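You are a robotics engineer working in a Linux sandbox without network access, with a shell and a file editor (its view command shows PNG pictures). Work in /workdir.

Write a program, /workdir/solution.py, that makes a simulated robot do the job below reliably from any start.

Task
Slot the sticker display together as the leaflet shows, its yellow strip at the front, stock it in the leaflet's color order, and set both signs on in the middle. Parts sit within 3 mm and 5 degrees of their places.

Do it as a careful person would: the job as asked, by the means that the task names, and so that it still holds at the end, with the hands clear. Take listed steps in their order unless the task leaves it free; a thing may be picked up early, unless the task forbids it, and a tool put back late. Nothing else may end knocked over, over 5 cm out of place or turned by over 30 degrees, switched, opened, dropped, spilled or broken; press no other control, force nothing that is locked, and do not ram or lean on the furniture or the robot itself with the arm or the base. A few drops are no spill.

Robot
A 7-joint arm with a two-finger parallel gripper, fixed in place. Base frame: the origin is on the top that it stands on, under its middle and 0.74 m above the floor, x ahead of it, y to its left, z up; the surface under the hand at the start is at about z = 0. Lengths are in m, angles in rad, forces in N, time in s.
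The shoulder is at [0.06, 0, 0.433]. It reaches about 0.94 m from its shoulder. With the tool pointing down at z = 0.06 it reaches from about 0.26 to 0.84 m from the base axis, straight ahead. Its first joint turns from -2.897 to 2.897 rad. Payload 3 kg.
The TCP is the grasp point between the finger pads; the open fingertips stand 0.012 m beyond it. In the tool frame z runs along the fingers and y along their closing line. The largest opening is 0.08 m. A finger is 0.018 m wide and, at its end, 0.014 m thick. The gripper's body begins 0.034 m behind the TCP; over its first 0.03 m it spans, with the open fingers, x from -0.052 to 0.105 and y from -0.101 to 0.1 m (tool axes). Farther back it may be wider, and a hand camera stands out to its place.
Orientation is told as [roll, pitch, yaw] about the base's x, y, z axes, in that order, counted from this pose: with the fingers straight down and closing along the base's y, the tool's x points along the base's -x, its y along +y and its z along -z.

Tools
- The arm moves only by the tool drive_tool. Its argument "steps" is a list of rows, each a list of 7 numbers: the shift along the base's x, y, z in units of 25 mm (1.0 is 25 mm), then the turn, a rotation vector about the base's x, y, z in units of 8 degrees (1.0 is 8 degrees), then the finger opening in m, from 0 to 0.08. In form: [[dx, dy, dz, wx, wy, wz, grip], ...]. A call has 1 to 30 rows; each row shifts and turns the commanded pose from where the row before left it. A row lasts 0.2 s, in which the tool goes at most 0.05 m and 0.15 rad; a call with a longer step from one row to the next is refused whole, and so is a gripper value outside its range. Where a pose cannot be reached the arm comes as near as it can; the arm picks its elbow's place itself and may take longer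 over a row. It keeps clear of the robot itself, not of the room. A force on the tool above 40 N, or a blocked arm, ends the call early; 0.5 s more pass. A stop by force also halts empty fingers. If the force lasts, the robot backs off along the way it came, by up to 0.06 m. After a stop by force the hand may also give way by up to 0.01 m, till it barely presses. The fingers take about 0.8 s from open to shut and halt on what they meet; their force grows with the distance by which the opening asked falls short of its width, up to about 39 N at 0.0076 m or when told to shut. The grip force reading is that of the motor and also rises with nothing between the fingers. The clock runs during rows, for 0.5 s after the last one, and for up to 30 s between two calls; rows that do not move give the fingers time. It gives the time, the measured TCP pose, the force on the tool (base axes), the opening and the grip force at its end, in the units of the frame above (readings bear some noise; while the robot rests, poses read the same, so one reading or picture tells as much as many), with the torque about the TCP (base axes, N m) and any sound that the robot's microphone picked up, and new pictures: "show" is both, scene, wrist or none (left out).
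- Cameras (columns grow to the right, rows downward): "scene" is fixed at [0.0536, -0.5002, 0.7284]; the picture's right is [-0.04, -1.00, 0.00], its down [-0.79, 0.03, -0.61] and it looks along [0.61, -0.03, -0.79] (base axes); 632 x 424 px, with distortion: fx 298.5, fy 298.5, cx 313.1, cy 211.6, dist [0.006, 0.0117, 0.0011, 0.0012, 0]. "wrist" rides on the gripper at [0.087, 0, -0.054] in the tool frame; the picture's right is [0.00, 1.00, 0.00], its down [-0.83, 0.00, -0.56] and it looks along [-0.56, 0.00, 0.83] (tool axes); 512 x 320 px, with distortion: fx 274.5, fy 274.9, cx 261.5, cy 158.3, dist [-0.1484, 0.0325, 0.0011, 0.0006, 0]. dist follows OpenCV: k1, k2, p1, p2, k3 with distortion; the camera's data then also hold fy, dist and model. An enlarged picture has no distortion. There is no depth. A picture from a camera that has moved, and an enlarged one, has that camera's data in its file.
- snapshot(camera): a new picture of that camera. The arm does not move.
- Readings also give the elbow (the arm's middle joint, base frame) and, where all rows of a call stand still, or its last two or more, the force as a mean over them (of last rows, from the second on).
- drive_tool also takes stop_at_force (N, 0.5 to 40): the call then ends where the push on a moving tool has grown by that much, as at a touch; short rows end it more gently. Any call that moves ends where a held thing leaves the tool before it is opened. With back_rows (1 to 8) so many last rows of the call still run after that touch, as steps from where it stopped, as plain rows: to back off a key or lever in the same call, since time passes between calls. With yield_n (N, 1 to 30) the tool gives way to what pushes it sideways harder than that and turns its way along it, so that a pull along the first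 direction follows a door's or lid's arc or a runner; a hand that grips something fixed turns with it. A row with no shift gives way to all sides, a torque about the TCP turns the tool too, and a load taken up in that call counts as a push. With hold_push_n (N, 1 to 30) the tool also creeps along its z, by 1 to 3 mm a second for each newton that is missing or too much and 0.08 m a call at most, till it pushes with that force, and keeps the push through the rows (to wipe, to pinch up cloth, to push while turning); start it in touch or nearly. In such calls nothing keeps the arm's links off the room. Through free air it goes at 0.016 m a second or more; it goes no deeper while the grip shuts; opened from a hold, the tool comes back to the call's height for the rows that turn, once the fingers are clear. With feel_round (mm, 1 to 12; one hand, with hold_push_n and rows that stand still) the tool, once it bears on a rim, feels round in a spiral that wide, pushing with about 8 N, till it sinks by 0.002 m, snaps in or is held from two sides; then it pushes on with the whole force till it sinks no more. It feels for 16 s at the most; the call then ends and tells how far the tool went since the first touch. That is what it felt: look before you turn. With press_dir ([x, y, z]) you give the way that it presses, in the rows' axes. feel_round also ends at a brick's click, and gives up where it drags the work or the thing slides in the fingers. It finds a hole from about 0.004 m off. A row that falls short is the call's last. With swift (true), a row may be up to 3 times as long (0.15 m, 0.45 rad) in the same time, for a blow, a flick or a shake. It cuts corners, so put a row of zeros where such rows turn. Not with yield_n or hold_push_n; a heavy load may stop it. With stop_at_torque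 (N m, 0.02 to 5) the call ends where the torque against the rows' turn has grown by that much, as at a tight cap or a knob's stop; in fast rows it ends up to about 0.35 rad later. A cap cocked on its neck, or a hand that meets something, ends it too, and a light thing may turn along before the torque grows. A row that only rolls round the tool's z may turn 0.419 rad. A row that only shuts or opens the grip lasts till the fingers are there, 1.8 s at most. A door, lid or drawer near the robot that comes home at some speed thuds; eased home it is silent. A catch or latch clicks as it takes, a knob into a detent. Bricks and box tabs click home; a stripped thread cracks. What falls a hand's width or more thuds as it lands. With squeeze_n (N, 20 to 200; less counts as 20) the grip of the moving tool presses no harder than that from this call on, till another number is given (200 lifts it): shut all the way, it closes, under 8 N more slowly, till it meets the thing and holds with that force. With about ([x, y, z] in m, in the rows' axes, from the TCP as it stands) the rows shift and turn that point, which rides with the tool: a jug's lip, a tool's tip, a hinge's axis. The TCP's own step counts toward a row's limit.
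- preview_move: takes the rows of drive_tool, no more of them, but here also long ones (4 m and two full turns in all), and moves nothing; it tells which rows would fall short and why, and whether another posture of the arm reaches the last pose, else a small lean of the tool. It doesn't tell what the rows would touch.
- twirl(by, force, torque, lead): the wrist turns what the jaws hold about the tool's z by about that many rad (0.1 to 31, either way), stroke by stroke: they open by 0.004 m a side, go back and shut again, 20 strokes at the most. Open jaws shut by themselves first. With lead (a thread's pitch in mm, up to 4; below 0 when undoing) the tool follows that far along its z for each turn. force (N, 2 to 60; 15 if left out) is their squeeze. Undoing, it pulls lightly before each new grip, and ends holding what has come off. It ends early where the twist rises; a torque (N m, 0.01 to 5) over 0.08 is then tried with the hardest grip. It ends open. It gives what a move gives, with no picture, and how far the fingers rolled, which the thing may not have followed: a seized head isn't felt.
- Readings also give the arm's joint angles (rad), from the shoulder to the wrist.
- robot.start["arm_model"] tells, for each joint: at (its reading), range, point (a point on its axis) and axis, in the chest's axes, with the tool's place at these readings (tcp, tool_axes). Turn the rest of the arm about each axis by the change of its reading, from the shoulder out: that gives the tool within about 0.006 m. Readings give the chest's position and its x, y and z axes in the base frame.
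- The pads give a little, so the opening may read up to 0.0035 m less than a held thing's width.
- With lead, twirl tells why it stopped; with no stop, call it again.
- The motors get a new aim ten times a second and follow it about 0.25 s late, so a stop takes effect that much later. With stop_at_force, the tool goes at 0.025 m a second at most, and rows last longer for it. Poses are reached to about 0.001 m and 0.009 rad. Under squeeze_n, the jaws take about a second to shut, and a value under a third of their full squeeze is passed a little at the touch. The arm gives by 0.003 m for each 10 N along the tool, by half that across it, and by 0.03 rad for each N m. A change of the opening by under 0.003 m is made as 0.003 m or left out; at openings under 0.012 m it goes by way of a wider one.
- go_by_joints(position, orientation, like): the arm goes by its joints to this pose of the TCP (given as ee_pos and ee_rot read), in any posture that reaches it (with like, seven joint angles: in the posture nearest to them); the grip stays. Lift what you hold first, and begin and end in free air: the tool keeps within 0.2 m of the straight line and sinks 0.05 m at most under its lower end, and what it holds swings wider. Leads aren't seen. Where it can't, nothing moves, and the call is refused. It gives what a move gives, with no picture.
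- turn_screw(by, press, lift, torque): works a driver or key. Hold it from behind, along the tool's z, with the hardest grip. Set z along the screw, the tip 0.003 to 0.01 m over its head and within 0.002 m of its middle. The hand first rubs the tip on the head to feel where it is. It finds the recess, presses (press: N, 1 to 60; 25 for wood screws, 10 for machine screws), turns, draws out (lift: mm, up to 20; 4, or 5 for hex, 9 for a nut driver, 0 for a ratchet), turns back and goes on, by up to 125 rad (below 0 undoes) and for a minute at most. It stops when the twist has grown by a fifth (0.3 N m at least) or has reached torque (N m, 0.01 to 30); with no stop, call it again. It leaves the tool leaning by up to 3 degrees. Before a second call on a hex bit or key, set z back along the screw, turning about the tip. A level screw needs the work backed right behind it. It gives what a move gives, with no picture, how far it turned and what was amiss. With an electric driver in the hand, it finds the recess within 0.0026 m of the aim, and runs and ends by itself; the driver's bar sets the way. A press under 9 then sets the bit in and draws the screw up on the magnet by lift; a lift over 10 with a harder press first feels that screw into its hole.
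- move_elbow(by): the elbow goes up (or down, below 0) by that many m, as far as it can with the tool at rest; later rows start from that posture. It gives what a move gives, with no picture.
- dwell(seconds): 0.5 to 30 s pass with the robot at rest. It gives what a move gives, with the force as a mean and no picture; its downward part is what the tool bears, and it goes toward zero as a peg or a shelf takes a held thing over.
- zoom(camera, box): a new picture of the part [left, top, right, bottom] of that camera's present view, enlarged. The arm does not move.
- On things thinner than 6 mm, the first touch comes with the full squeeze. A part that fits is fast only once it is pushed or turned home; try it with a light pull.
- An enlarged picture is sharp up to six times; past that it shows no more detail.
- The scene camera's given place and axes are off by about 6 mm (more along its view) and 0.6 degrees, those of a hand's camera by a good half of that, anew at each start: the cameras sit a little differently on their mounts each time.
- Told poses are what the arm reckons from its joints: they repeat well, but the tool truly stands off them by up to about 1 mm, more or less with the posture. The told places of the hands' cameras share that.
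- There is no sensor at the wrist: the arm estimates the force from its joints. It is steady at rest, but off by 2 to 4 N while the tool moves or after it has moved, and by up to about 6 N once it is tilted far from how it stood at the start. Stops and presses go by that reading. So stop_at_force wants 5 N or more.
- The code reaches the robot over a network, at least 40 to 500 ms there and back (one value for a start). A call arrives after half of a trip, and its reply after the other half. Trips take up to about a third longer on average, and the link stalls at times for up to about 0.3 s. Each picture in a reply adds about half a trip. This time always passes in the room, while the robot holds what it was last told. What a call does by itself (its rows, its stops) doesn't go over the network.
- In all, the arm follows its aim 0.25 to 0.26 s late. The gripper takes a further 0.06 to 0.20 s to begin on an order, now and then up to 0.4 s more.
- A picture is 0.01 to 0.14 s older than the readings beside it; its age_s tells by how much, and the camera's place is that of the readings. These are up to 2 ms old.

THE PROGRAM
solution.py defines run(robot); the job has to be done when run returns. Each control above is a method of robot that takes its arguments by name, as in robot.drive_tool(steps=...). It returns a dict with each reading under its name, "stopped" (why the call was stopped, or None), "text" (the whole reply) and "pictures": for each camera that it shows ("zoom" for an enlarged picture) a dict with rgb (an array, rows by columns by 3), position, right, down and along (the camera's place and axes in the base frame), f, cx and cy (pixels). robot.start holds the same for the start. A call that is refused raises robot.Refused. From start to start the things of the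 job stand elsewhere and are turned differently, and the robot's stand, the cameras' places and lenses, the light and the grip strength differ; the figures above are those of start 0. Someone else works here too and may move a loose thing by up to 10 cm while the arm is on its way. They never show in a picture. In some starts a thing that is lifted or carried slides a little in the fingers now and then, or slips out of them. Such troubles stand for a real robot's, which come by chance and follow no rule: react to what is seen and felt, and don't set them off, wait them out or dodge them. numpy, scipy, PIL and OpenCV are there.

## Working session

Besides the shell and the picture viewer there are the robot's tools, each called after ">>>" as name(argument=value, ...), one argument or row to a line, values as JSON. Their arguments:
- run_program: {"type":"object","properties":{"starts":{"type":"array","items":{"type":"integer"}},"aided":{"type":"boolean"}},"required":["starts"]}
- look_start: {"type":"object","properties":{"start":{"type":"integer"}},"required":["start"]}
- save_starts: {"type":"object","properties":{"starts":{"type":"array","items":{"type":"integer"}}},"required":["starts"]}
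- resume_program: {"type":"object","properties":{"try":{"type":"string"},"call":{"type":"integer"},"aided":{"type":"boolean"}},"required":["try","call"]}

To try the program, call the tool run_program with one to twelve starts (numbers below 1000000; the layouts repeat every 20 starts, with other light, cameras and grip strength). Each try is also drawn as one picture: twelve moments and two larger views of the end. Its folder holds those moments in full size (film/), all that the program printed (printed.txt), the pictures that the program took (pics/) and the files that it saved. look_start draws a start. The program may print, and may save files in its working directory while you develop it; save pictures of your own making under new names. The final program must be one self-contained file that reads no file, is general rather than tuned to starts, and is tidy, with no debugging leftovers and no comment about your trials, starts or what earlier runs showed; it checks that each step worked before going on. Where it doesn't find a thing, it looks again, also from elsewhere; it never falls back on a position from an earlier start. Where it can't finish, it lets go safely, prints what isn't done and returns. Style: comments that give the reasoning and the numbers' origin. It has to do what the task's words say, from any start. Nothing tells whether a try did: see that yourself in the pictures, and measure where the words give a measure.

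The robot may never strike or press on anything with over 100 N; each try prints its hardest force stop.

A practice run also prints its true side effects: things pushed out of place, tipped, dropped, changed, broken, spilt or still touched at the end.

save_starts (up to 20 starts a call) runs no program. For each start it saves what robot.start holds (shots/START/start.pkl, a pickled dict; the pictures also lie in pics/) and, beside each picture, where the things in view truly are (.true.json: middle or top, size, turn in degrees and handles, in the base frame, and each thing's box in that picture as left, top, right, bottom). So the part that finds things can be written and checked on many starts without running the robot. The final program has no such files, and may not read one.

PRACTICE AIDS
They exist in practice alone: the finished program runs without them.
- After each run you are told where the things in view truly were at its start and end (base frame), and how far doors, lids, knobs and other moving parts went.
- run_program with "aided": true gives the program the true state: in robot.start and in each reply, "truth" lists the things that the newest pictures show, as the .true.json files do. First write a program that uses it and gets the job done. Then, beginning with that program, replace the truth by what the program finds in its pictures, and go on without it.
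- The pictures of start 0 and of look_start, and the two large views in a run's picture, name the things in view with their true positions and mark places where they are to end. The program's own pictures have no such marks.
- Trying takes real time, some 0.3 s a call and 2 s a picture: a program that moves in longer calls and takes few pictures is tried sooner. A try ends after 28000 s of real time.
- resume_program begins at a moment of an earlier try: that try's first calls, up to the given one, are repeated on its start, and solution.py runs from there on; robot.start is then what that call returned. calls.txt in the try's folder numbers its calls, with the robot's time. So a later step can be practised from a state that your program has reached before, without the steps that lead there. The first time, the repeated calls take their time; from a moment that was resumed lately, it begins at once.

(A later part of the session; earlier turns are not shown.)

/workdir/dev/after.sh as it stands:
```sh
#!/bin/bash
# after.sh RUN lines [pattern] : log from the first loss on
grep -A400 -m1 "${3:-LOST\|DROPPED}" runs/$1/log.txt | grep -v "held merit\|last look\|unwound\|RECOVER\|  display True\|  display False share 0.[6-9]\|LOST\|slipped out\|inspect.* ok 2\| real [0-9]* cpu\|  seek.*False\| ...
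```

>>> run_program(
  starts=[320,322,325,334,338,339,323,327,328,330,331,337],
  aided=true,
)

```text
start 320: the program ran to its end; ended at 1263 s after 463 calls; force stops 0; side effects: none; picture: runs/049_start320/film.png
truly, at the start (base frame, m): low step middle [0.301, -0.219, 0.021], turned -133.0 degrees; high step middle [0.262, -0.191, 0.033], turned 45.0 degrees; stepped side middle [0.38, -0.112, 0.06], turned 45.0 degrees; stepped side middle [0.426, -0.066, 0.06], turned 45.0 degrees; slotted rail middle [0.463, -0.393, 0.02], turned 45.0 degrees; slotted rail middle [0.424, -0.354, 0.02], turned 45.0 degrees; slotted rail middle [0.385, -0.315, 0.02], turned 45.0 degrees; back panel middle [0.346, -0.276, 0.032], turned 45.0 degrees; red sticker box middle [0.717, 0.03, 0.041], turned 77.0 degrees; orange sticker box middle [0.675, -0.158, 0.041], turned 10.0 degrees; yellow sticker box middle [0.878, 0.017, 0.041], turned -79.0 degrees; green sticker box middle [0.583, -0.278, 0.041], turned -61.0 degrees; teal sticker box middle [0.865, 0.087, 0.041], turned 26.0 degrees; blue sticker box middle [0.774, -0.063, 0.041], turned -106.0 degrees; purple sticker box middle [0.803, -0.107, 0.041], turned 30.0 degrees; pink sticker box middle [0.643, 0.208, 0.041], turned 85.0 degrees
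truly, at the end (base frame, m): low step middle [0.557, -0.133, 0.039], turned -135.0 degrees; high step middle [0.54, -0.116, 0.051], turned 45.0 degrees; stepped side middle [0.608, -0.078, 0.07], turned 45.0 degrees; stepped side middle [0.502, -0.184, 0.07], turned 45.0 degrees; slotted rail middle [0.463, -0.393, 0.02], turned 45.0 degrees; slotted rail middle [0.462, -0.239, 0.02], turned -60.0 degrees; slotted rail middle [0.385, -0.315, 0.02], turned 45.0 degrees; back panel middle [0.347, -0.276, 0.032], turned 45.0 degrees; red sticker box middle [0.717, 0.03, 0.041], turned 77.0 degrees; orange sticker box middle [0.675, -0.158, 0.041], turned 10.0 degrees; green sticker box middle [0.583, -0.278, 0.041], turned -61.0 degrees; purple sticker box middle [0.803, -0.108, 0.041], turned 30.0 degrees; pink sticker box middle [0.644, 0.208, 0.041], turned 85.0 degrees; brown sticker box middle [0.731, 0.186, 0.041], turned 56.0 degrees; large sign middle [0.626, 0.138, 0.054], turned 45.0 degrees; small sign middle [0.554, 0.044, 0.025], turned -26.0 degrees
The front rail is given up for now: it cannot be gripped squarely.
Not in place: front rail, middle rail, rear rail, back panel, small sign, yellow box, orange box, red box, blue box, teal box, green box, brown box, pink box, purple box, header sign.

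start 322: the program ran to its end; ended at 1022 s after 427 calls; force stops 0; side effects: none; picture: runs/049_start322/film.png
truly, at the start (base frame, m): low step middle [0.25, -0.18, 0.021], turned 0.0 degrees; high step middle [0.25, -0.12, 0.033], turned 0.0 degrees; stepped side middle [0.39, -0.148, 0.06], turned 0.0 degrees; stepped side middle [0.455, -0.148, 0.06], turned 0.0 degrees; slotted rail middle [0.25, -0.405, 0.02], turned 0.0 degrees; slotted rail middle [0.25, -0.35, 0.02], turned 0.0 degrees; slotted rail middle [0.25, -0.295, 0.02], turned 0.0 degrees; back panel middle [0.25, -0.24, 0.032], turned 0.0 degrees; red sticker box middle [0.464, -0.398, 0.041], turned 173.0 degrees; orange sticker box middle [0.763, -0.307, 0.041], turned 38.0 degrees; yellow sticker box middle [0.637, -0.438, 0.041], turned 118.0 degrees; green sticker box middle [0.544, -0.411, 0.041], turned 168.0 degrees; teal sticker box middle [0.863, -0.188, 0.041], turned 152.0 degrees; blue sticker box middle [0.674, -0.37, 0.041], turned -143.0 degrees; purple sticker box middle [0.495, -0.129, 0.041], turned 161.0 degrees; pink sticker box middle [0.73, -0.183, 0.041], turned -18.0 degrees
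truly, at the end (base frame, m): low step middle [0.501, -0.287, 0.039], turned 0.0 degrees; high step middle [0.5, -0.263, 0.051], turned 0.0 degrees; stepped side middle [0.575, -0.284, 0.07], turned 0.0 degrees; stepped side middle [0.426, -0.285, 0.07], turned 0.0 degrees; slotted rail middle [0.25, -0.405, 0.02], turned 0.0 degrees; slotted rail middle [0.293, -0.322, 0.02], turned -180.0 degrees; slotted rail middle [0.25, -0.295, 0.02], turned 0.0 degrees; back panel middle [0.25, -0.24, 0.032], turned 0.0 degrees; red sticker box middle [0.464, -0.398, 0.041], turned 173.0 degrees; orange sticker box middle [0.763, -0.307, 0.041], turned 38.0 degrees; yellow sticker box middle [0.637, -0.438, 0.041], turned 118.0 degrees; green sticker box middle [0.544, -0.411, 0.041], turned 168.0 degrees; teal sticker box middle [0.863, -0.188, 0.041], turned 152.0 degrees; blue sticker box middle [0.674, -0.37, 0.041], turned -143.0 degrees; purple sticker box middle [0.495, -0.129, 0.041], turned 161.0 degrees; pink sticker box middle [0.73, -0.183, 0.041], turned -18.0 degrees
The front rail is given up for now: the front rail does not go in.
Not in place: front rail, middle rail, rear rail, back panel, small sign, yellow box, orange box, red box, blue box, teal box, green box, brown box, pink box, purple box, header sign.

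start 325: the program ran to its end; ended at 514 s after 203 calls; force stops 0; side effects: none; picture: runs/049_start325/film.png
truly, at the start (base frame, m): low step middle [0.356, -0.076, 0.021], turned 43.0 degrees; high step middle [0.262, -0.049, 0.033], turned 45.0 degrees; stepped side middle [0.38, 0.03, 0.06], turned 45.0 degrees; stepped side middle [0.426, 0.076, 0.06], turned 45.0 degrees; slotted rail middle [0.463, -0.251, 0.02], turned 45.0 degrees; slotted rail middle [0.424, -0.212, 0.02], turned 45.0 degrees; slotted rail middle [0.385, -0.173, 0.02], turned 45.0 degrees; back panel middle [0.346, -0.134, 0.032], turned 45.0 degrees; red sticker box middle [0.727, -0.017, 0.041], turned -109.0 degrees; orange sticker box middle [0.782, 0.148, 0.041], turned 120.0 degrees; yellow sticker box middle [0.73, 0.188, 0.041], turned 6.0 degrees; green sticker box middle [0.833, 0.088, 0.041], turned -135.0 degrees; teal sticker box middle [0.74, 0.32, 0.041], turned -140.0 degrees; blue sticker box middle [0.446, 0.128, 0.041], turned -49.0 degrees; purple sticker box middle [0.719, 0.261, 0.041], turned -26.0 degrees; pink sticker box middle [0.834, 0.202, 0.041], turned -129.0 degrees
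truly, at the end (base frame, m): low step middle [0.557, 0.009, 0.039], turned 45.0 degrees; high step middle [0.54, 0.026, 0.051], turned 45.0 degrees; stepped side middle [0.608, 0.064, 0.07], turned 45.0 degrees; stepped side middle [0.503, -0.042, 0.07], turned 45.0 degrees; slotted rail middle [0.463, -0.251, 0.02], turned 45.0 degrees; slotted rail middle [0.359, -0.147, 0.027], turned -46.0 degrees; slotted rail middle [0.385, -0.173, 0.02], turned 45.0 degrees; back panel middle [0.62, 0.092, 0.032], turned 135.0 degrees; red sticker box middle [0.727, -0.017, 0.041], turned -109.0 degrees; orange sticker box middle [0.782, 0.148, 0.041], turned 120.0 degrees; yellow sticker box middle [0.73, 0.188, 0.041], turned 6.0 degrees; green sticker box middle [0.833, 0.088, 0.041], turned -135.0 degrees; teal sticker box middle [0.74, 0.32, 0.041], turned -140.0 degrees; blue sticker box middle [0.446, 0.128, 0.041], turned -49.0 degrees; purple sticker box middle [0.719, 0.261, 0.041], turned -26.0 degrees; pink sticker box middle [0.834, 0.202, 0.041], turned -129.0 degrees
The front rail is given up for now: there is no free way to where the hand should go.
Not in place: front rail, middle rail, rear rail, back panel, small sign, yellow box, orange box, red box, blue box, teal box, green box, brown box, pink box, purple box, header sign.

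start 334: the program ran to its end; ended at 1264 s after 526 calls; force stops 0; side effects: none; picture: runs/049_start334/film.png
truly, at the start (base frame, m): low step middle [0.25, -0.13, 0.021], turned 0.0 degrees; high step middle [0.25, -0.07, 0.033], turned 0.0 degrees; stepped side middle [0.39, -0.098, 0.06], turned 0.0 degrees; stepped side middle [0.455, -0.098, 0.06], turned 0.0 degrees; slotted rail middle [0.25, -0.355, 0.02], turned 0.0 degrees; slotted rail middle [0.25, -0.3, 0.02], turned 0.0 degrees; slotted rail middle [0.25, -0.245, 0.02], turned 0.0 degrees; back panel middle [0.25, -0.19, 0.032], turned 0.0 degrees; red sticker box middle [0.87, -0.315, 0.041], turned -10.0 degrees; orange sticker box middle [0.735, -0.278, 0.041], turned 153.0 degrees; yellow sticker box middle [0.637, -0.107, 0.041], turned 153.0 degrees; green sticker box middle [0.749, -0.151, 0.041], turned -60.0 degrees; teal sticker box middle [0.837, -0.361, 0.041], turned -38.0 degrees; blue sticker box middle [0.627, -0.263, 0.041], turned 89.0 degrees; purple sticker box middle [0.746, -0.219, 0.041], turned -104.0 degrees; pink sticker box middle [0.682, -0.347, 0.041], turned -58.0 degrees
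truly, at the end (base frame, m): low step middle [0.501, -0.238, 0.039], turned 0.0 degrees; high step middle [0.501, -0.213, 0.051], turned 0.0 degrees; stepped side middle [0.426, -0.234, 0.07], turned 0.0 degrees; slotted rail middle [0.25, -0.355, 0.02], turned 0.0 degrees; slotted rail middle [0.25, -0.3, 0.02], turned 0.0 degrees; slotted rail middle [0.306, -0.328, 0.02], turned -180.0 degrees; back panel middle [0.25, -0.19, 0.032], turned 0.0 degrees; red sticker box middle [0.87, -0.315, 0.041], turned -10.0 degrees; orange sticker box middle [0.735, -0.278, 0.041], turned 153.0 degrees; teal sticker box middle [0.837, -0.361, 0.041], turned -38.0 degrees; blue sticker box middle [0.627, -0.263, 0.041], turned 89.0 degrees; purple sticker box middle [0.746, -0.219, 0.041], turned -104.0 degrees; pink sticker box middle [0.682, -0.347, 0.041], turned -58.0 degrees; brown sticker box middle [0.578, -0.371, 0.041], turned -145.0 degrees; small sign middle [0.528, -0.078, 0.025], turned -148.0 degrees; display base middle [0.501, -0.235, 0.023], turned 0.0 degrees
The front rail is given up for now: the front rail does not go in.
Not in place: front rail, middle rail, rear rail, back panel, small sign, yellow box, orange box, red box, blue box, teal box, green box, brown box, pink box, purple box, header sign.

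start 338: the program ran to its end; ended at 349 s after 153 calls; force stops 9, the hardest at 49 N; side effects: none; picture: runs/049_start338/film.png
truly, at the start (base frame, m): low step middle [0.304, -0.233, 0.021], turned 45.0 degrees; high step middle [0.262, -0.191, 0.033], turned 45.0 degrees; stepped side middle [0.38, -0.112, 0.06], turned 45.0 degrees; stepped side middle [0.426, -0.066, 0.06], turned 45.0 degrees; slotted rail middle [0.463, -0.393, 0.02], turned 45.0 degrees; slotted rail middle [0.424, -0.354, 0.02], turned 45.0 degrees; slotted rail middle [0.385, -0.315, 0.02], turned 45.0 degrees; back panel middle [0.346, -0.276, 0.032], turned 45.0 degrees; red sticker box middle [0.818, 0.059, 0.041], turned -23.0 degrees; orange sticker box middle [0.614, 0.208, 0.041], turned 116.0 degrees; yellow sticker box middle [0.625, -0.216, 0.041], turned 65.0 degrees; green sticker box middle [0.682, 0.113, 0.041], turned -72.0 degrees; teal sticker box middle [0.923, 0.018, 0.041], turned -24.0 degrees; blue sticker box middle [0.864, -0.045, 0.041], turned -123.0 degrees; purple sticker box middle [0.665, -0.163, 0.041], turned 65.0 degrees; pink sticker box middle [0.869, 0.088, 0.041], turned -134.0 degrees
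truly, at the end (base frame, m): low step middle [0.557, -0.133, 0.039], turned 45.0 degrees; high step middle [0.54, -0.116, 0.051], turned 45.0 degrees; stepped side middle [0.378, -0.114, 0.06], turned 45.0 degrees; stepped side middle [0.4, -0.085, 0.057], turned 45.0 degrees; slotted rail middle [0.463, -0.393, 0.02], turned 45.0 degrees; slotted rail middle [0.424, -0.354, 0.02], turned 45.0 degrees; slotted rail middle [0.385, -0.315, 0.02], turned 45.0 degrees; back panel middle [0.347, -0.276, 0.032], turned 45.0 degrees; red sticker box middle [0.818, 0.059, 0.041], turned -23.0 degrees; orange sticker box middle [0.614, 0.208, 0.041], turned 116.0 degrees; yellow sticker box middle [0.625, -0.216, 0.041], turned 65.0 degrees; green sticker box middle [0.682, 0.113, 0.041], turned -72.0 degrees; teal sticker box middle [0.923, 0.018, 0.041], turned -24.0 degrees; blue sticker box middle [0.864, -0.045, 0.041], turned -123.0 degrees; purple sticker box middle [0.665, -0.163, 0.041], turned 65.0 degrees; pink sticker box middle [0.869, 0.088, 0.041], turned -134.0 degrees
The left side is given up for now: the arm fell 22 mm and 0 degrees short (stopped in row 3: the force on the tool passed its limit at 40 N (the readings are from after the stop); the commanded pose is now the measured one).
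Not in place: left side, right side, front rail, middle rail, rear rail, back panel, small sign, yellow box, orange box, red box, blue box, teal box, green box, brown box, pink box, purple box, header sign.

start 339: the program ran to its end; ended at 510 s after 239 calls; force stops 0; side effects: none; picture: runs/049_start339/film.png
truly, at the start (base frame, m): low step middle [0.304, -0.233, 0.021], turned 45.0 degrees; high step middle [0.262, -0.191, 0.033], turned 45.0 degrees; stepped side middle [0.38, -0.112, 0.06], turned 45.0 degrees; stepped side middle [0.426, -0.066, 0.06], turned 45.0 degrees; slotted rail middle [0.463, -0.393, 0.02], turned 45.0 degrees; slotted rail middle [0.424, -0.354, 0.02], turned 45.0 degrees; slotted rail middle [0.385, -0.315, 0.02], turned 45.0 degrees; back panel middle [0.346, -0.276, 0.032], turned 45.0 degrees; red sticker box middle [0.798, 0.071, 0.041], turned 57.0 degrees; orange sticker box middle [0.871, -0.037, 0.041], turned 73.0 degrees; yellow sticker box middle [0.72, 0.229, 0.041], turned -70.0 degrees; green sticker box middle [0.656, -0.181, 0.041], turned -155.0 degrees; teal sticker box middle [0.863, 0.066, 0.041], turned 130.0 degrees; blue sticker box middle [0.721, -0.19, 0.041], turned -93.0 degrees; purple sticker box middle [0.661, 0.032, 0.041], turned 160.0 degrees; pink sticker box middle [0.542, 0.072, 0.041], turned -5.0 degrees
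truly, at the end (base frame, m): low step middle [0.556, -0.133, 0.039], turned 45.0 degrees; high step middle [0.54, -0.116, 0.051], turned 45.0 degrees; stepped side middle [0.607, -0.078, 0.07], turned 45.0 degrees; stepped side middle [0.502, -0.183, 0.07], turned 45.0 degrees; slotted rail middle [0.564, -0.139, 0.062], turned -135.0 degrees; slotted rail middle [0.581, -0.157, 0.038], turned 45.0 degrees; slotted rail middle [0.546, -0.122, 0.086], turned 45.0 degrees; back panel middle [0.528, -0.105, 0.098], turned 45.0 degrees; red sticker box middle [0.798, 0.071, 0.041], turned 57.0 degrees; orange sticker box middle [0.871, -0.037, 0.041], turned 73.0 degrees; yellow sticker box middle [0.72, 0.229, 0.041], turned -70.0 degrees; green sticker box middle [0.656, -0.181, 0.041], turned -155.0 degrees; teal sticker box middle [0.863, 0.066, 0.041], turned 130.0 degrees; blue sticker box middle [0.721, -0.19, 0.041], turned -93.0 degrees; purple sticker box middle [0.661, 0.032, 0.041], turned 160.0 degrees; pink sticker box middle [0.542, 0.072, 0.041], turned -5.0 degrees

start 323: the program ran to its end; ended at 582 s after 249 calls; force stops 0; side effects: none; picture: runs/049_start323/film.png
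truly, at the start (base frame, m): low step middle [0.293, -0.274, 0.021], turned 45.0 degrees; high step middle [0.303, -0.163, 0.033], turned 42.0 degrees; stepped side middle [0.38, -0.112, 0.06], turned 45.0 degrees; stepped side middle [0.426, -0.066, 0.06], turned 45.0 degrees; slotted rail middle [0.463, -0.393, 0.02], turned 45.0 degrees; slotted rail middle [0.424, -0.354, 0.02], turned 45.0 degrees; slotted rail middle [0.385, -0.315, 0.02], turned 45.0 degrees; back panel middle [0.346, -0.276, 0.032], turned 45.0 degrees; red sticker box middle [0.694, 0.064, 0.041], turned -32.0 degrees; orange sticker box middle [0.709, -0.136, 0.041], turned 142.0 degrees; yellow sticker box middle [0.702, -0.189, 0.041], turned 137.0 degrees; green sticker box middle [0.666, -0.222, 0.041], turned -14.0 degrees; teal sticker box middle [0.853, 0.076, 0.041], turned -142.0 degrees; blue sticker box middle [0.826, 0.129, 0.041], turned -34.0 degrees; purple sticker box middle [0.686, 0.238, 0.041], turned -97.0 degrees; pink sticker box middle [0.909, 0.038, 0.041], turned -151.0 degrees
truly, at the end (base frame, m): low step middle [0.557, -0.133, 0.039], turned 45.0 degrees; high step middle [0.54, -0.115, 0.051], turned 45.0 degrees; stepped side middle [0.502, -0.184, 0.07], turned 45.0 degrees; stepped side middle [0.607, -0.078, 0.07], turned 45.0 degrees; slotted rail middle [0.564, -0.139, 0.062], turned 45.0 degrees; slotted rail middle [0.581, -0.157, 0.038], turned 45.0 degrees; slotted rail middle [0.546, -0.122, 0.086], turned 45.0 degrees; back panel middle [0.529, -0.105, 0.098], turned 45.0 degrees; red sticker box middle [0.694, 0.064, 0.041], turned -32.0 degrees; orange sticker box middle [0.709, -0.136, 0.041], turned 142.0 degrees; yellow sticker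 box middle [0.702, -0.189, 0.041], turned 137.0 degrees; green sticker box middle [0.666, -0.222, 0.041], turned -14.0 degrees; purple sticker box middle [0.686, 0.238, 0.041], turned -97.0 degrees; pink sticker box middle [0.909, 0.038, 0.041], turned -151.0 degrees; brown sticker box middle [0.744, 0.202, 0.041], turned -17.0 degrees; large sign middle [0.529, -0.106, 0.146], turned 45.0 degrees
Not in place: yellow box, orange box, red box, blue box, teal box, green box, brown box, pink box, purple box.

start 327: the program ran to its end; ended at 584 s after 247 calls; force stops 0; side effects: none; picture: runs/049_start327/film.png
truly, at the start (base frame, m): low step middle [0.259, -0.146, 0.021], turned 40.0 degrees; high step middle [0.262, -0.049, 0.033], turned 45.0 degrees; stepped side middle [0.38, 0.03, 0.06], turned 45.0 degrees; stepped side middle [0.426, 0.076, 0.06], turned 45.0 degrees; slotted rail middle [0.463, -0.251, 0.02], turned 45.0 degrees; slotted rail middle [0.424, -0.212, 0.02], turned 45.0 degrees; slotted rail middle [0.385, -0.173, 0.02], turned 45.0 degrees; back panel middle [0.346, -0.134, 0.032], turned 45.0 degrees; red sticker box middle [0.802, 0.076, 0.041], turned -59.0 degrees; orange sticker box middle [0.845, 0.336, 0.023], turned 51.0 degrees; yellow sticker box middle [0.75, 0.143, 0.041], turned -163.0 degrees; green sticker box middle [0.719, 0.221, 0.041], turned 133.0 degrees; teal sticker box middle [0.907, 0.179, 0.041], turned 163.0 degrees; blue sticker box middle [0.49, 0.185, 0.041], turned 41.0 degrees; purple sticker box middle [0.624, 0.223, 0.041], turned 18.0 degrees; pink sticker box middle [0.764, 0.023, 0.041], turned -68.0 degrees
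truly, at the end (base frame, m): low step middle [0.557, 0.009, 0.039], turned 45.0 degrees; high step middle [0.54, 0.026, 0.051], turned 45.0 degrees; stepped side middle [0.502, -0.042, 0.07], turned 45.0 degrees; stepped side middle [0.608, 0.064, 0.07], turned 45.0 degrees; slotted rail middle [0.564, 0.002, 0.062], turned 45.0 degrees; slotted rail middle [0.581, -0.015, 0.038], turned 45.0 degrees; slotted rail middle [0.547, 0.019, 0.086], turned 45.0 degrees; back panel middle [0.53, 0.037, 0.098], turned 45.0 degrees; red sticker box middle [0.802, 0.076, 0.041], turned -59.0 degrees; orange sticker box middle [0.845, 0.336, 0.023], turned 51.0 degrees; yellow sticker box middle [0.75, 0.143, 0.041], turned -163.0 degrees; green sticker box middle [0.719, 0.221, 0.041], turned 133.0 degrees; teal sticker box middle [0.907, 0.179, 0.041], turned 163.0 degrees; blue sticker box middle [0.506, -0.128, 0.041], turned -30.0 degrees; purple sticker box middle [0.624, 0.223, 0.041], turned 18.0 degrees; pink sticker box middle [0.764, 0.023, 0.041], turned -68.0 degrees
Not in place: yellow box, orange box, red box, blue box, teal box, green box, brown box, pink box, purple box.

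start 328: the program ran to its end; ended at 2211 s after 842 calls; force stops 0; side effects: none; picture: runs/049_start328/film.png
truly, at the start (base frame, m): low step middle [0.304, -0.233, 0.021], turned 45.0 degrees; high step middle [0.262, -0.191, 0.033], turned 45.0 degrees; stepped side middle [0.38, -0.112, 0.06], turned 45.0 degrees; stepped side middle [0.426, -0.066, 0.06], turned 45.0 degrees; slotted rail middle [0.463, -0.393, 0.02], turned 45.0 degrees; slotted rail middle [0.424, -0.354, 0.02], turned 45.0 degrees; slotted rail middle [0.385, -0.315, 0.02], turned 45.0 degrees; back panel middle [0.346, -0.276, 0.032], turned 45.0 degrees; red sticker box middle [0.674, -0.166, 0.041], turned -105.0 degrees; orange sticker box middle [0.536, 0.01, 0.041], turned 137.0 degrees; yellow sticker box middle [0.611, 0.065, 0.041], turned -78.0 degrees; green sticker box middle [0.539, 0.065, 0.041], turned -45.0 degrees; teal sticker box middle [0.887, -0.013, 0.041], turned -34.0 degrees; blue sticker box middle [0.716, -0.189, 0.041], turned 46.0 degrees; purple sticker box middle [0.757, 0.136, 0.041], turned -137.0 degrees; pink sticker box middle [0.791, -0.045, 0.041], turned -170.0 degrees
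truly, at the end (base frame, m): low step middle [0.557, -0.132, 0.039], turned 45.0 degrees; high step middle [0.54, -0.115, 0.051], turned 45.0 degrees; stepped side middle [0.608, -0.078, 0.07], turned 45.0 degrees; stepped side middle [0.503, -0.183, 0.07], turned 45.0 degrees; slotted rail middle [0.547, -0.122, 0.086], turned 45.0 degrees; slotted rail middle [0.582, -0.157, 0.038], turned 45.0 degrees; slotted rail middle [0.564, -0.139, 0.062], turned 45.0 degrees; back panel middle [0.53, -0.105, 0.098], turned 45.0 degrees; red sticker box middle [0.674, -0.166, 0.041], turned -105.0 degrees; orange sticker box middle [0.675, 0.042, 0.041], turned -150.0 degrees; yellow sticker box middle [0.598, 0.079, 0.041], turned -84.0 degrees; green sticker box middle [0.539, 0.065, 0.041], turned -45.0 degrees; teal sticker box middle [0.887, -0.013, 0.041], turned -34.0 degrees; blue sticker box middle [0.716, -0.189, 0.041], turned 46.0 degrees; purple sticker box middle [0.757, 0.136, 0.041], turned -137.0 degrees; pink sticker box middle [0.791, -0.045, 0.041], turned -170.0 degrees
The header sign is given up for now: it cannot be gripped squarely.
The header sign is given up for now: the arm fell 59 mm and 94 degrees short (None).
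Not in place: yellow box, orange box, red box, blue box, teal box, green box, brown box, pink box, purple box, header sign.

start 330: the program ran to its end; ended at 1438 s after 499 calls; force stops 0; side effects: none; picture: runs/049_start330/film.png
truly, at the start (base frame, m): low step middle [0.304, -0.233, 0.021], turned 45.0 degrees; high step middle [0.262, -0.191, 0.033], turned 45.0 degrees; stepped side middle [0.38, -0.112, 0.06], turned 45.0 degrees; stepped side middle [0.426, -0.066, 0.06], turned 45.0 degrees; slotted rail middle [0.463, -0.393, 0.02], turned 45.0 degrees; slotted rail middle [0.424, -0.354, 0.02], turned 45.0 degrees; slotted rail middle [0.385, -0.315, 0.02], turned 45.0 degrees; back panel middle [0.346, -0.276, 0.032], turned 45.0 degrees; red sticker box middle [0.704, -0.142, 0.041], turned 20.0 degrees; orange sticker box middle [0.725, 0.035, 0.041], turned 118.0 degrees; yellow sticker box middle [0.46, -0.053, 0.041], turned -27.0 degrees; green sticker box middle [0.465, 0.025, 0.041], turned 51.0 degrees; teal sticker box middle [0.843, 0.192, 0.009], turned 143.0 degrees; blue sticker box middle [0.813, -0.04, 0.041], turned -52.0 degrees; purple sticker box middle [0.75, -0.118, 0.041], turned -53.0 degrees; pink sticker box middle [0.863, 0.061, 0.041], turned 106.0 degrees
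truly, at the end (base frame, m): low step middle [0.556, -0.133, 0.039], turned 45.0 degrees; high step middle [0.539, -0.115, 0.051], turned 45.0 degrees; stepped side middle [0.607, -0.078, 0.07], turned 45.0 degrees; stepped side middle [0.502, -0.183, 0.07], turned 45.0 degrees; slotted rail middle [0.546, -0.122, 0.086], turned 45.0 degrees; slotted rail middle [0.581, -0.157, 0.038], turned 45.0 degrees; slotted rail middle [0.563, -0.139, 0.062], turned 45.0 degrees; back panel middle [0.528, -0.104, 0.098], turned 45.0 degrees; red sticker box middle [0.704, -0.142, 0.041], turned 20.0 degrees; orange sticker box middle [0.725, 0.035, 0.041], turned 118.0 degrees; yellow sticker box middle [0.46, -0.053, 0.041], turned -27.0 degrees; green sticker box middle [0.465, 0.025, 0.041], turned 51.0 degrees; teal sticker box middle [0.843, 0.192, 0.009], turned 143.0 degrees; blue sticker box middle [0.813, -0.04, 0.041], turned -52.0 degrees; purple sticker box middle [0.75, -0.118, 0.041], turned -53.0 degrees; pink sticker box middle [0.863, 0.061, 0.041], turned 106.0 degrees
The small sign is given up for now: there is no way to grip the small sign.
The small sign is given up for now: there is no way to grip the small sign.
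Not in place: small sign, yellow box, orange box, red box, blue box, teal box, green box, brown box, pink box, purple box.

start 331: the program ran to its end; ended at 1802 s after 617 calls; force stops 0; side effects: none; picture: runs/049_start331/film.png
truly, at the start (base frame, m): low step middle [0.375, -0.233, 0.021], turned 45.0 degrees; high step middle [0.332, -0.191, 0.033], turned 45.0 degrees; stepped side middle [0.451, -0.112, 0.06], turned 45.0 degrees; stepped side middle [0.497, -0.066, 0.06], turned 45.0 degrees; slotted rail middle [0.534, -0.393, 0.02], turned 45.0 degrees; slotted rail middle [0.495, -0.354, 0.02], turned 45.0 degrees; slotted rail middle [0.456, -0.315, 0.02], turned 45.0 degrees; back panel middle [0.417, -0.276, 0.032], turned 45.0 degrees; red sticker box middle [0.838, 0.256, 0.009], turned -56.0 degrees; orange sticker box middle [0.787, -0.081, 0.041], turned 7.0 degrees; yellow sticker box middle [0.718, -0.211, 0.041], turned 28.0 degrees; green sticker box middle [0.867, -0.058, 0.041], turned 61.0 degrees; teal sticker box middle [0.755, -0.154, 0.041], turned -84.0 degrees; blue sticker box middle [0.706, -0.006, 0.041], turned -178.0 degrees; purple sticker box middle [0.763, 0.21, 0.041], turned 143.0 degrees; pink sticker box middle [0.682, 0.182, 0.041], turned 113.0 degrees
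truly, at the end (base frame, m): low step middle [0.628, -0.133, 0.039], turned 45.0 degrees; high step middle [0.61, -0.116, 0.051], turned 45.0 degrees; stepped side middle [0.678, -0.078, 0.07], turned 45.0 degrees; stepped side middle [0.573, -0.184, 0.07], turned 45.0 degrees; slotted rail middle [0.634, -0.14, 0.062], turned 45.0 degrees; slotted rail middle [0.651, -0.157, 0.038], turned 45.0 degrees; slotted rail middle [0.617, -0.122, 0.086], turned 45.0 degrees; back panel middle [0.6, -0.105, 0.098], turned 45.0 degrees; red sticker box middle [0.838, 0.256, 0.009], turned -56.0 degrees; orange sticker box middle [0.787, -0.081, 0.041], turned 7.0 degrees; yellow sticker box middle [0.718, -0.211, 0.041], turned 28.0 degrees; green sticker box middle [0.867, -0.058, 0.041], turned 61.0 degrees; teal sticker box middle [0.755, -0.154, 0.041], turned -84.0 degrees; blue sticker box middle [0.706, -0.006, 0.041], turned -178.0 degrees; purple sticker box middle [0.763, 0.21, 0.041], turned 143.0 degrees; pink sticker box middle [0.682, 0.182, 0.041], turned 113.0 degrees
The small sign is given up for now: there is no way to grip the small sign.
The header sign is given up for now: there is no way to grip the header sign.
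The small sign is given up for now: there is no way to grip the small sign.
The header sign is given up for now: there is no way to grip the header sign.
Not in place: small sign, yellow box, orange box, red box, blue box, teal box, green box, brown box, pink box, purple box, header sign.

start 337: the program ran to its end; ended at 1661 s after 528 calls; force stops 0; side effects: none; picture: runs/049_start337/film.png
truly, at the start (base frame, m): low step middle [0.15, -0.28, 0.021], turned 0.0 degrees; high step middle [0.15, -0.22, 0.033], turned 0.0 degrees; stepped side middle [0.29, -0.248, 0.06], turned 0.0 degrees; stepped side middle [0.355, -0.248, 0.06], turned 0.0 degrees; slotted rail middle [0.15, -0.505, 0.02], turned 0.0 degrees; slotted rail middle [0.15, -0.45, 0.02], turned 0.0 degrees; slotted rail middle [0.15, -0.395, 0.02], turned 0.0 degrees; back panel middle [0.15, -0.34, 0.032], turned 0.0 degrees; red sticker box middle [0.621, -0.503, 0.041], turned 101.0 degrees; orange sticker box middle [0.723, -0.199, 0.041], turned 57.0 degrees; yellow sticker box middle [0.75, -0.28, 0.041], turned -96.0 degrees; green sticker box middle [0.635, -0.398, 0.041], turned 139.0 degrees; teal sticker box middle [0.719, -0.452, 0.041], turned 11.0 degrees; blue sticker box middle [0.54, -0.308, 0.041], turned -105.0 degrees; purple sticker box middle [0.554, -0.368, 0.041], turned 42.0 degrees; pink sticker box middle [0.591, -0.28, 0.041], turned 163.0 degrees
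truly, at the end (base frame, m): low step middle [0.4, -0.392, 0.039], turned 0.0 degrees; high step middle [0.4, -0.368, 0.051], turned 0.0 degrees; stepped side middle [0.474, -0.39, 0.07], turned 0.0 degrees; stepped side middle [0.325, -0.39, 0.07], turned 0.0 degrees; slotted rail middle [0.4, -0.426, 0.038], turned 0.0 degrees; slotted rail middle [0.4, -0.378, 0.086], turned 0.0 degrees; slotted rail middle [0.4, -0.402, 0.062], turned 0.0 degrees; back panel middle [0.4, -0.353, 0.098], turned 0.0 degrees; red sticker box middle [0.621, -0.503, 0.041], turned 101.0 degrees; orange sticker box middle [0.723, -0.199, 0.041], turned 57.0 degrees; yellow sticker box middle [0.75, -0.28, 0.041], turned -96.0 degrees; green sticker box middle [0.635, -0.398, 0.041], turned 139.0 degrees; teal sticker box middle [0.719, -0.452, 0.041], turned 11.0 degrees; blue sticker box middle [0.54, -0.308, 0.041], turned -105.0 degrees; purple sticker box middle [0.554, -0.368, 0.041], turned 42.0 degrees; pink sticker box middle [0.591, -0.28, 0.041], turned 163.0 degrees
The header sign is given up for now: there is no way to grip the header sign.
The header sign is given up for now: there is no way to grip the header sign.
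Not in place: yellow box, orange box, red box, blue box, teal box, green box, brown box, pink box, purple box, header sign.
```

```bash
cd /workdir; bash dev/after.sh 049_start338 40 "LEFT SIDE" | cut -c1-170; echo; bash dev/after.sh 049_start322 60
```

```text
[ 89  229s]   took left side (22 0 76) w 6 open 18 gap 6.0 lean 0 price 3.11 r 0.42  TRUE-est (-1 2 -0) 0/0 yaw 0
[ 90  230s] STOPPED stopped in row 4: the held thing left the tool; the commanded pose is now the measured one
[103  260s]   STUDIED left side True [0.8, 1.71] at (-77 143 30) up [-0.   -0.67  0.74]  TRUE-est (-0 1 -1) 42/42 yaw 0
[108  284s] STOPPED stopped in row 4: the force on the tool passed its limit at 40 N (the readings are from after the stop); the commanded pose is now
[108  284s] TROUBLE in move : the arm fell 22 mm and 1 degrees short (stopped in row 4: the force on the tool passed its limit at 40 N (the readings a
[108  284s]    goal (362.7 -80.2 101.8) text time_s: 284.1 ee_pos: [0.3613, -0.0789, 0.1231] ee_rot: [0.01, -0.01, 2.351] contact_force: [-1.5, 0.6, 4
[113  292s] STOPPED stopped in row 4: the force on the tool passed its limit at 40 N (the readings are from after the stop); the commanded pose is now
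[113  292s] TROUBLE in move : the arm fell 22 mm and 1 degrees short (stopped in row 4: the force on the tool passed its limit at 40 N (the readings a
[113  292s]    goal (362.7 -80.7 101.8) text time_s: 291.5 ee_pos: [0.3624, -0.0802, 0.1233] ee_rot: [0.007, -0.007, 2.36] contact_force: [-1.9, 0.4, 
[118  298s] STOPPED stopped in row 3: the force on the tool passed its limit at 40 N (the readings are from after the stop); the commanded pose is now
[118  298s] TROUBLE in move : the arm fell 22 mm and 1 degrees short (stopped in row 3: the force on the tool passed its limit at 40 N (the readings a
[118  298s]    goal (363.0 -80.6 101.8) text time_s: 298.4 ee_pos: [0.3622, -0.0801, 0.1233] ee_rot: [0.005, -0.012, 2.349] contact_force: [-2.0, -0.2
[123  305s] STOPPED stopped in row 3: the force on the tool passed its limit at 40 N (the readings are from after the stop); the commanded pose is now
[123  305s] TROUBLE in move : the arm fell 22 mm and 0 degrees short (stopped in row 3: the force on the tool passed its limit at 40 N (the readings a
[123  305s]    goal (362.9 -80.5 101.8) text time_s: 305.2 ee_pos: [0.3627, -0.0802, 0.1234] ee_rot: [0.0, -0.005, 2.358] contact_force: [0.0, 0.5, 2.
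[128  312s] STOPPED stopped in row 4: the force on the tool passed its limit at 49 N (the readings are from after the stop); the commanded pose is now
[128  312s] TROUBLE in move : the arm fell 22 mm and 1 degrees short (stopped in row 4: the force on the tool passed its limit at 49 N (the readings a
[128  312s]    goal (362.7 -80.4 101.8) text time_s: 312.5 ee_pos: [0.3619, -0.081, 0.1232] ee_rot: [0.009, -0.012, 2.356] contact_force: [-1.2, 0.4, 
[133  320s] STOPPED stopped in row 4: the force on the tool passed its limit at 40 N (the readings are from after the stop); the commanded pose is now
[133  320s] TROUBLE in move : the arm fell 22 mm and 1 degrees short (stopped in row 4: the force on the tool passed its limit at 40 N (the readings a
[133  320s]    goal (362.8 -80.3 101.8) text time_s: 320.1 ee_pos: [0.3622, -0.0795, 0.1232] ee_rot: [0.007, -0.012, 2.351] contact_force: [0.0, -0.9,
[138  327s] STOPPED stopped in row 4: the force on the tool passed its limit at 41 N (the readings are from after the stop); the commanded pose is now
[138  327s] TROUBLE in move : the arm fell 22 mm and 1 degrees short (stopped in row 4: the force on the tool passed its limit at 41 N (the readings a
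[138  327s]    goal (362.9 -80.5 101.8) text time_s: 327.2 ee_pos: [0.3611, -0.0811, 0.1231] ee_rot: [0.009, -0.003, 2.355] contact_force: [-1.2, -0.2
[143  335s] STOPPED stopped in row 3: the force on the tool passed its limit at 40 N (the readings are from after the stop); the commanded pose is now
[143  335s] TROUBLE in move : the arm fell 22 mm and 1 degrees short (stopped in row 3: the force on the tool passed its limit at 40 N (the readings a
[143  335s]    goal (362.8 -80.4 101.8) text time_s: 334.6 ee_pos: [0.3632, -0.0796, 0.1234] ee_rot: [0.005, -0.011, 2.354] contact_force: [-1.2, 2.1,
[148  342s] STOPPED stopped in row 3: the force on the tool passed its limit at 40 N (the readings are from after the stop); the commanded pose is now
[148  342s] TROUBLE in move : the arm fell 22 mm and 0 degrees short (stopped in row 3: the force on the tool passed its limit at 40 N (the readings a
[148  342s]    goal (362.7 -80.6 101.8) text time_s: 341.7 ee_pos: [0.3626, -0.0808, 0.1231] ee_rot: [0.005, -0.006, 2.356] contact_force: [-0.8, 0.9,
[153  349s] END real 387

[ 95  199s]   DROPPED ON PURPOSE front rail from 78 mm
[106  225s]   STUDIED front rail True [1.01, 1.66] at (-51 -91 -7) up [ 0.    0.66 -0.75]  TRUE-est (-1 1 -0) 139/139 yaw 0
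[113  237s] TROUBLE in take : the fingers closed to 5 mm
[126  282s]   STUDIED front rail True [1.65, 0.76, 1.65] at (-51 -90 -6) up [-0.  0.  1.]  TRUE-est (-1 1 0) 180/0 yaw 0
[126  282s]   plan front rail cpu 3.9 front rail
[129  297s]   plan front rail cpu 3.6 front rail
[134  307s]   took front rail (52 0 23) w 5 open 18 gap 4.0 lean 10 price 4.71 r 0.55  TRUE-est (-1 1 0) 180/0 yaw 0
[137  315s]   lower h=0.1
[139  318s]   parked at (-107 92 -17) up [0. 0. 1.]
[146  326s]   took front rail (32 0 24) w 5 open 20 gap 4.0 lean 0 price 3.68 r 0.41  TRUE-est (-1 0 0) 180/0 yaw 0
[149  333s]   lower h=10.5
[150  335s]   lower h=10.6
[151  337s]   lower h=10.6
[152  340s]   lower h=10.9
[153  342s]   lower h=10.6
[154  344s]   lower h=10.6
[155  346s]   lower h=10.7
[156  348s]   lower h=10.8
[157  350s]   lower h=10.8
[160  355s]   lower h=11.0
[161  358s]   lower h=11.0
[162  360s]   lower h=10.9
[163  362s]   lower h=10.9
[164  364s]   lower h=11.0
[165  366s]   lower h=10.9
[166  368s]   lower h=11.0
[167  371s]   lower h=10.9
[168  373s]   lower h=11.0
[171  378s]   lower h=11.2
[172  380s]   lower h=11.2
[173  382s]   lower h=11.2
[174  384s]   lower h=11.2
[175  386s]   lower h=11.0
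[176  388s]   lower h=11.1
[177  391s]   lower h=11.1
[178  393s]   lower h=11.1
[179  395s]   lower h=11.2
[179  395s] TROUBLE in insert : the front rail does not go in
[182  405s]   lower h=0.2
[184  408s]   parked at (-107 92 -18) up [0. 0. 1.]
[194  443s]   STUDIED front rail True [1.71, 1.71] at (-106 93 -7) up [ 0. -0. -1.]  TRUE-est (-1 1 0) 180/180 yaw -0
[203  462s]   took front rail (-33 -0 9) w 5 open 14 gap 5.0 lean 0 price 4.83 r 0.41  TRUE-est (-1 1 0) 180/180 yaw -0
[206  472s]   lower h=0.1
[208  475s]   parked at (-147 63 4) up [ 0. -0. -1.]
[208  475s] TROUBLE in advance : it cannot be gripped squarely
[220  511s]   STUDIED front rail True [1.82, 1.89] at (-147 61 -7) up [ 0. -0. -1.]  TRUE-est (-1 0 0) 180/180 yaw -0
[228  525s]   took front rail (-27 -0 9) w 5 open 16 gap 5.0 lean 0 price 4.45 r 0.40  TRUE-est (0 0 0) 180/180 yaw -0
[231  536s]   lower h=0.3
[233  539s]   parked at (-107 82 4) up [ 0. -0. -1.]
[233  539s] TROUBLE in advance : it cannot be gripped squarely
[247  582s]   STUDIED front rail True [1.69, 1.74] at (-106 83 -6) up [ 0. -0. -1.]  TRUE-est (-1 1 0) 180/180 yaw -0
[256  601s]   took front rail (-33 -0 9) w 5 open 14 gap 5.0 lean 0 price 4.67 r 0.42  TRUE-est (-1 1 0) 180/180 yaw -0
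[259  611s]   lower h=0.3
[261  614s]   parked at (-137 -27 5) up [ 0. -0. -1.]
[261  614s] TROUBLE in advance : it cannot be gripped squarely
[274  654s]   STUDIED front rail True [1.77, 1.85] at (-137 -27 -6) up [ 0.  0. -1.]  TRUE-est (-1 1 0) 180/180 yaw -0
[282  668s]   took front rail (-33 0 9) w 5 open 18 gap 5.0 lean 0 price 4.14 r 0.50  TRUE-est (-0 2 0) 180/180 yaw 0
[285  673s]   lower h=1.2
[287  676s]   parked at (-128 -38 5) up [ 0.  0. -1.]
[287  676s] TROUBLE in advance : it cannot be gripped squarely
```

```bash
cd /workdir && sed -n '/^\[ 90/,/^\[108/p' runs/049_start338/log.txt | cut -c1-170 | head -14; for r in 320 325 334; do echo == $r; bash dev/after.sh 049_start$r 200 | grep -v "lower h\|  plan .* cpu [0-9.]* [a-z]" | head -24; done
```

```text
[ 90  230s] STOPPED stopped in row 4: the held thing left the tool; the commanded pose is now the measured one | time_s: 230.2 ee_pos: [0.4257, -0.0736, 0.1687] ee_rot: [
[ 90  230s]   LOST left side
[ 90  230s] TROUBLE in move : it slipped out of the fingers
[ 90  230s]   RECOVER None
[ 92  232s] LEFT SIDE real 277 cpu 33 j3 -0.4
[ 94  235s]   seek left side False False 
[100  251s]   unwound [0.367, -0.199, -0.346, 2.229, -0.077, 1.101, 0.059] [0.058, -0.187, -0.054, 2.231, -0.012, 1.098, 0.009]
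[103  260s]   STUDIED left side True [0.8, 1.71] at (-77 143 30) up [-0.   -0.67  0.74]  TRUE-est (-0 1 -1) tilt 42/42 yaw 0
[108  284s] STOPPED stopped in row 4: the force on the tool passed its limit at 40 N (the readings are from after the stop); the commanded pose is now the measured one | 
== 320
[108  257s]   DROPPED ON PURPOSE front rail from 78 mm
[112  265s]   seek front rail True (573.5 -221.4 11.6)  TRUE-est (-0 -1 6) 131/90 yaw -0
[121  297s]   STUDIED front rail True [1.26, 1.34, 1.59] at (-51 -78 -8) up [ 0.    0.76 -0.65]  TRUE-est (-1 1 -1) 131/131 yaw -0
[127  310s] TROUBLE in take : the fingers closed to 5 mm
[140  359s]   STUDIED front rail True [1.41, 0.34, 1.4] at (-49 -78 -6) up [0. 0. 1.]  TRUE-est (-1 1 -0) 180/0 yaw -0
[147  380s]   took front rail (-72 0 23) w 5 open 17 gap 4.8 lean 45 price 7.32 r 0.59  TRUE-est (-1 1 -0) 180/0 yaw -0
[152  396s]   parked at (-342 68 -17) up [0. 0. 1.]
[159  408s]   took front rail (12 0 24) w 5 open 22 gap 4.1 lean 0 price 3.36 r 0.41  TRUE-est (-1 1 -0) 180/0 yaw -0
[192  492s] TROUBLE in insert : the front rail does not go in
[197  507s]   parked at (-212 88 -19) up [0. 0. 1.]
[205  536s]   STUDIED front rail True [1.7, 1.71] at (-212 87 -7) up [ 0. -0. -1.]  TRUE-est (-1 1 -0) 180/180 yaw -0
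[214  568s]   took front rail (-9 -0 9) w 5 open 14 gap 5.0 lean 0 price 4.32 r 0.40  TRUE-est (-1 0 -0) 180/180 yaw -0
[219  583s]   parked at (148 87 4) up [ 0. -0. -1.]
[219  583s] TROUBLE in advance : it cannot be gripped squarely
[228  614s]   STUDIED front rail True [1.66, 1.75] at (148 88 -7) up [-0. -0.  1.]  TRUE-est (-2 0 -0) 180/0 yaw -1
[236  637s]   took front rail (-12 0 24) w 5 open 20 gap 4.1 lean 0 price 3.70 r 0.61  TRUE-est (-2 0 -0) 180/0 yaw -0
[270  729s] TROUBLE in insert : the front rail does not go in
[275  747s]   parked at (-143 68 -18) up [0. 0. 1.]
[283  773s]   STUDIED front rail True [1.78, 1.78] at (-142 66 -7) up [-0. -0. -1.]  TRUE-est (-1 1 -0) 180/180 yaw 0
[291  794s]   took front rail (31 0 9) w 9 open 20 gap 5.0 lean 0 price 4.06 r 0.42  TRUE-est (-1 1 -0) 180/180 yaw 0
[296  804s]   parked at (-143 68 4) up [-0. -0. -1.]
[296  804s] TROUBLE in advance : it cannot be gripped squarely
[306  834s]   STUDIED front rail True [1.75, 1.83] at (-151 66 -7) up [ 0. -0.  1.]  TRUE-est (-1 1 -0) 180/0 yaw -0
[314  854s]   took front rail (-32 0 24) w 5 open 21 gap 4.1 lean 0 price 4.35 r 0.42  TRUE-est (-1 0 -0) 180/0 yaw -0
== 325
[ 34   95s]   DROPPED ON PURPOSE back panel from 29 mm
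[ 46  128s]   STUDIED back panel True [1.7] at (103 11 5) up [-0. -0.  1.]  TRUE-est (-1 -1 0) 0/0 yaw 0
[ 54  143s]   took low step (-30 0 21) w 24 open 35 gap 23.0 lean 0 price 3.72 r 0.38  TRUE-est (-1 -0 0) 0/0 yaw -0
[ 70  171s]   took high step (0 0 47) w 24 open 38 gap 23.4 lean 24 roll -12 price 6.35 r 0.27  TRUE-est (0 -1 0) 0/0 yaw -0
[ 89  208s]   took left side (22 0 76) w 6 open 18 gap 6.1 lean 0 price 3.13 r 0.42  TRUE-est (-1 -0 0) 0/0 yaw -0
[ 96  222s]   inspect left side ok 1 merit 1.82 0.5 mm 0.1 deg (0.4 -0.1 0.3)  TRUE-est (-1 -1 0) 0/0 yaw -0
[104  250s]   STUDIED right side True [1.68, 1.66] at (-110 137 33) up [-0. -0.  1.]  TRUE-est (-1 -0 0) 0/0 yaw 0
[111  262s]   took right side (22 0 76) w 6 open 20 gap 6.1 lean 0 price 3.12 r 0.37  TRUE-est (-1 -0 0) 0/0 yaw -0
[129  308s]   took front rail (-12 0 24) w 5 open 12 gap 4.2 lean 0 price 4.09 r 0.47  TRUE-est (-1 -0 0) 0/0 yaw -0
[132  313s]   DROPPED ON PURPOSE front rail from 78 mm
[136  319s]   seek front rail True (534.3 -123.4 11.2)  TRUE-est (-1 -0 4) 88/90 yaw -0
[143  341s]   STUDIED front rail True [1.63, 1.7] at (-110 -80 -13) up [-0.03  1.    0.  ]  TRUE-est (-1 -1 1) 88/90 yaw -0
[152  374s]   took front rail (-58 10 11) w 22 open 36 gap 21.4 lean 1 price 4.80 r 0.50  TRUE-est (-2 -1 1) 88/90 yaw 0
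[157  384s]   parked at (-65 -102 -15) up [0. 1. 0.]
[166  410s]   took front rail (0 13 11) w 22 open 33 gap 21.1 lean 45 price 6.10 r 0.60  TRUE-est (-2 -1 1) 90/90 yaw 0
[173  432s]   parked at (-239 -58 72) up [-1.   0.1  0. ]
[182  465s]   STUDIED front rail True [0.94, 0.14, 1.71] at (-250 26 1) up [-0.17 -0.99 -0.  ]  TRUE-est (-1 1 -0) 90/90 yaw -0
[182  465s] TROUBLE in travel : there is no free way to where the hand should go
[184  472s] TROUBLE in travel : there is no free way to where the hand should go
[186  477s] TROUBLE in travel : there is no free way to where the hand should go
[188  482s] TROUBLE in travel : there is no free way to where the hand should go
[190  487s] TROUBLE in travel : there is no free way to where the hand should go
[192  492s] TROUBLE in travel : there is no free way to where the hand should go
[194  497s] TROUBLE in travel : there is no free way to where the hand should go
== 334
[133  295s]   DROPPED ON PURPOSE front rail from 79 mm
[137  299s]   seek front rail True (392.1 -310.9 11.5)  TRUE-est (-2 2 8) 143/90 yaw -1
[144  321s]   STUDIED front rail True [0.93, 0.87, 1.63] at (-110 -75 -7) up [-0.   -0.62 -0.78]  TRUE-est (1 -0 -0) 143/141 yaw -0
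[152  340s] TROUBLE in take : the fingers closed to 5 mm
[163  376s]   STUDIED front rail True [1.45, 0.46, 1.42] at (-110 -75 -6) up [-0.  0.  1.]  TRUE-est (1 -0 -0) 180/0 yaw -0
[171  404s]   took front rail (-32 0 23) w 5 open 16 gap 4.2 lean 10 price 4.72 r 0.47  TRUE-est (2 -0 -0) 180/0 yaw -0
[177  420s]   parked at (-124 -64 -18) up [0. 0. 1.]
[184  430s]   took front rail (-32 0 24) w 5 open 15 gap 4.2 lean 0 price 4.28 r 0.51  TRUE-est (1 1 0) 180/0 yaw 0
[218  504s] TROUBLE in insert : the front rail does not go in
[224  522s]   parked at (-124 -63 -18) up [0. 0. 1.]
[233  550s]   STUDIED front rail True [1.56, 1.56, 1.57] at (-125 -63 -7) up [0. 0. 1.]  TRUE-est (1 0 -0) 180/0 yaw 0
[240  565s]   took front rail (10 0 33) w 5 open 18 gap 3.6 lean 30 price 4.45 r 0.47  TRUE-est (1 -0 -0) 180/0 yaw 0
[273  639s] TROUBLE in insert : the front rail does not go in
[278  652s]   parked at (-194 -93 -18) up [0. 0. 1.]
[286  680s]   STUDIED front rail True [1.55, 1.6, 1.59] at (-193 -93 -7) up [ 0. -0.  1.]  TRUE-est (1 -0 -0) 180/0 yaw 0
[294  700s]   took front rail (12 0 24) w 5 open 12 gap 4.2 lean 0 price 4.32 r 0.44  TRUE-est (1 -0 -0) 180/0 yaw 0
[328  779s] TROUBLE in insert : the front rail does not go in
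[333  790s]   parked at (-44 -103 -18) up [0. 0. 1.]
[342  822s]   STUDIED front rail True [1.45, 1.46, 1.48] at (-45 -103 -6) up [-0. -0.  1.]  TRUE-est (1 -0 0) 180/0 yaw 0
[350  841s]   took front rail (-28 0 24) w 5 open 21 gap 4.2 lean 0 price 4.12 r 0.59  TRUE-est (1 -0 0) 180/0 yaw 0
[383  916s] TROUBLE in insert : the front rail does not go in
[388  929s]   parked at (-194 -93 -18) up [0. 0. 1.]
[396  956s]   STUDIED front rail True [1.58, 1.57, 1.61] at (-194 -93 -7) up [ 0. -0.  1.]  TRUE-est (1 -1 0) 180/0 yaw -0
[404  977s]   took front rail (12 0 24) w 5 open 12 gap 4.2 lean 0 price 4.75 r 0.44  TRUE-est (1 -0 0) 180/0 yaw -0
```

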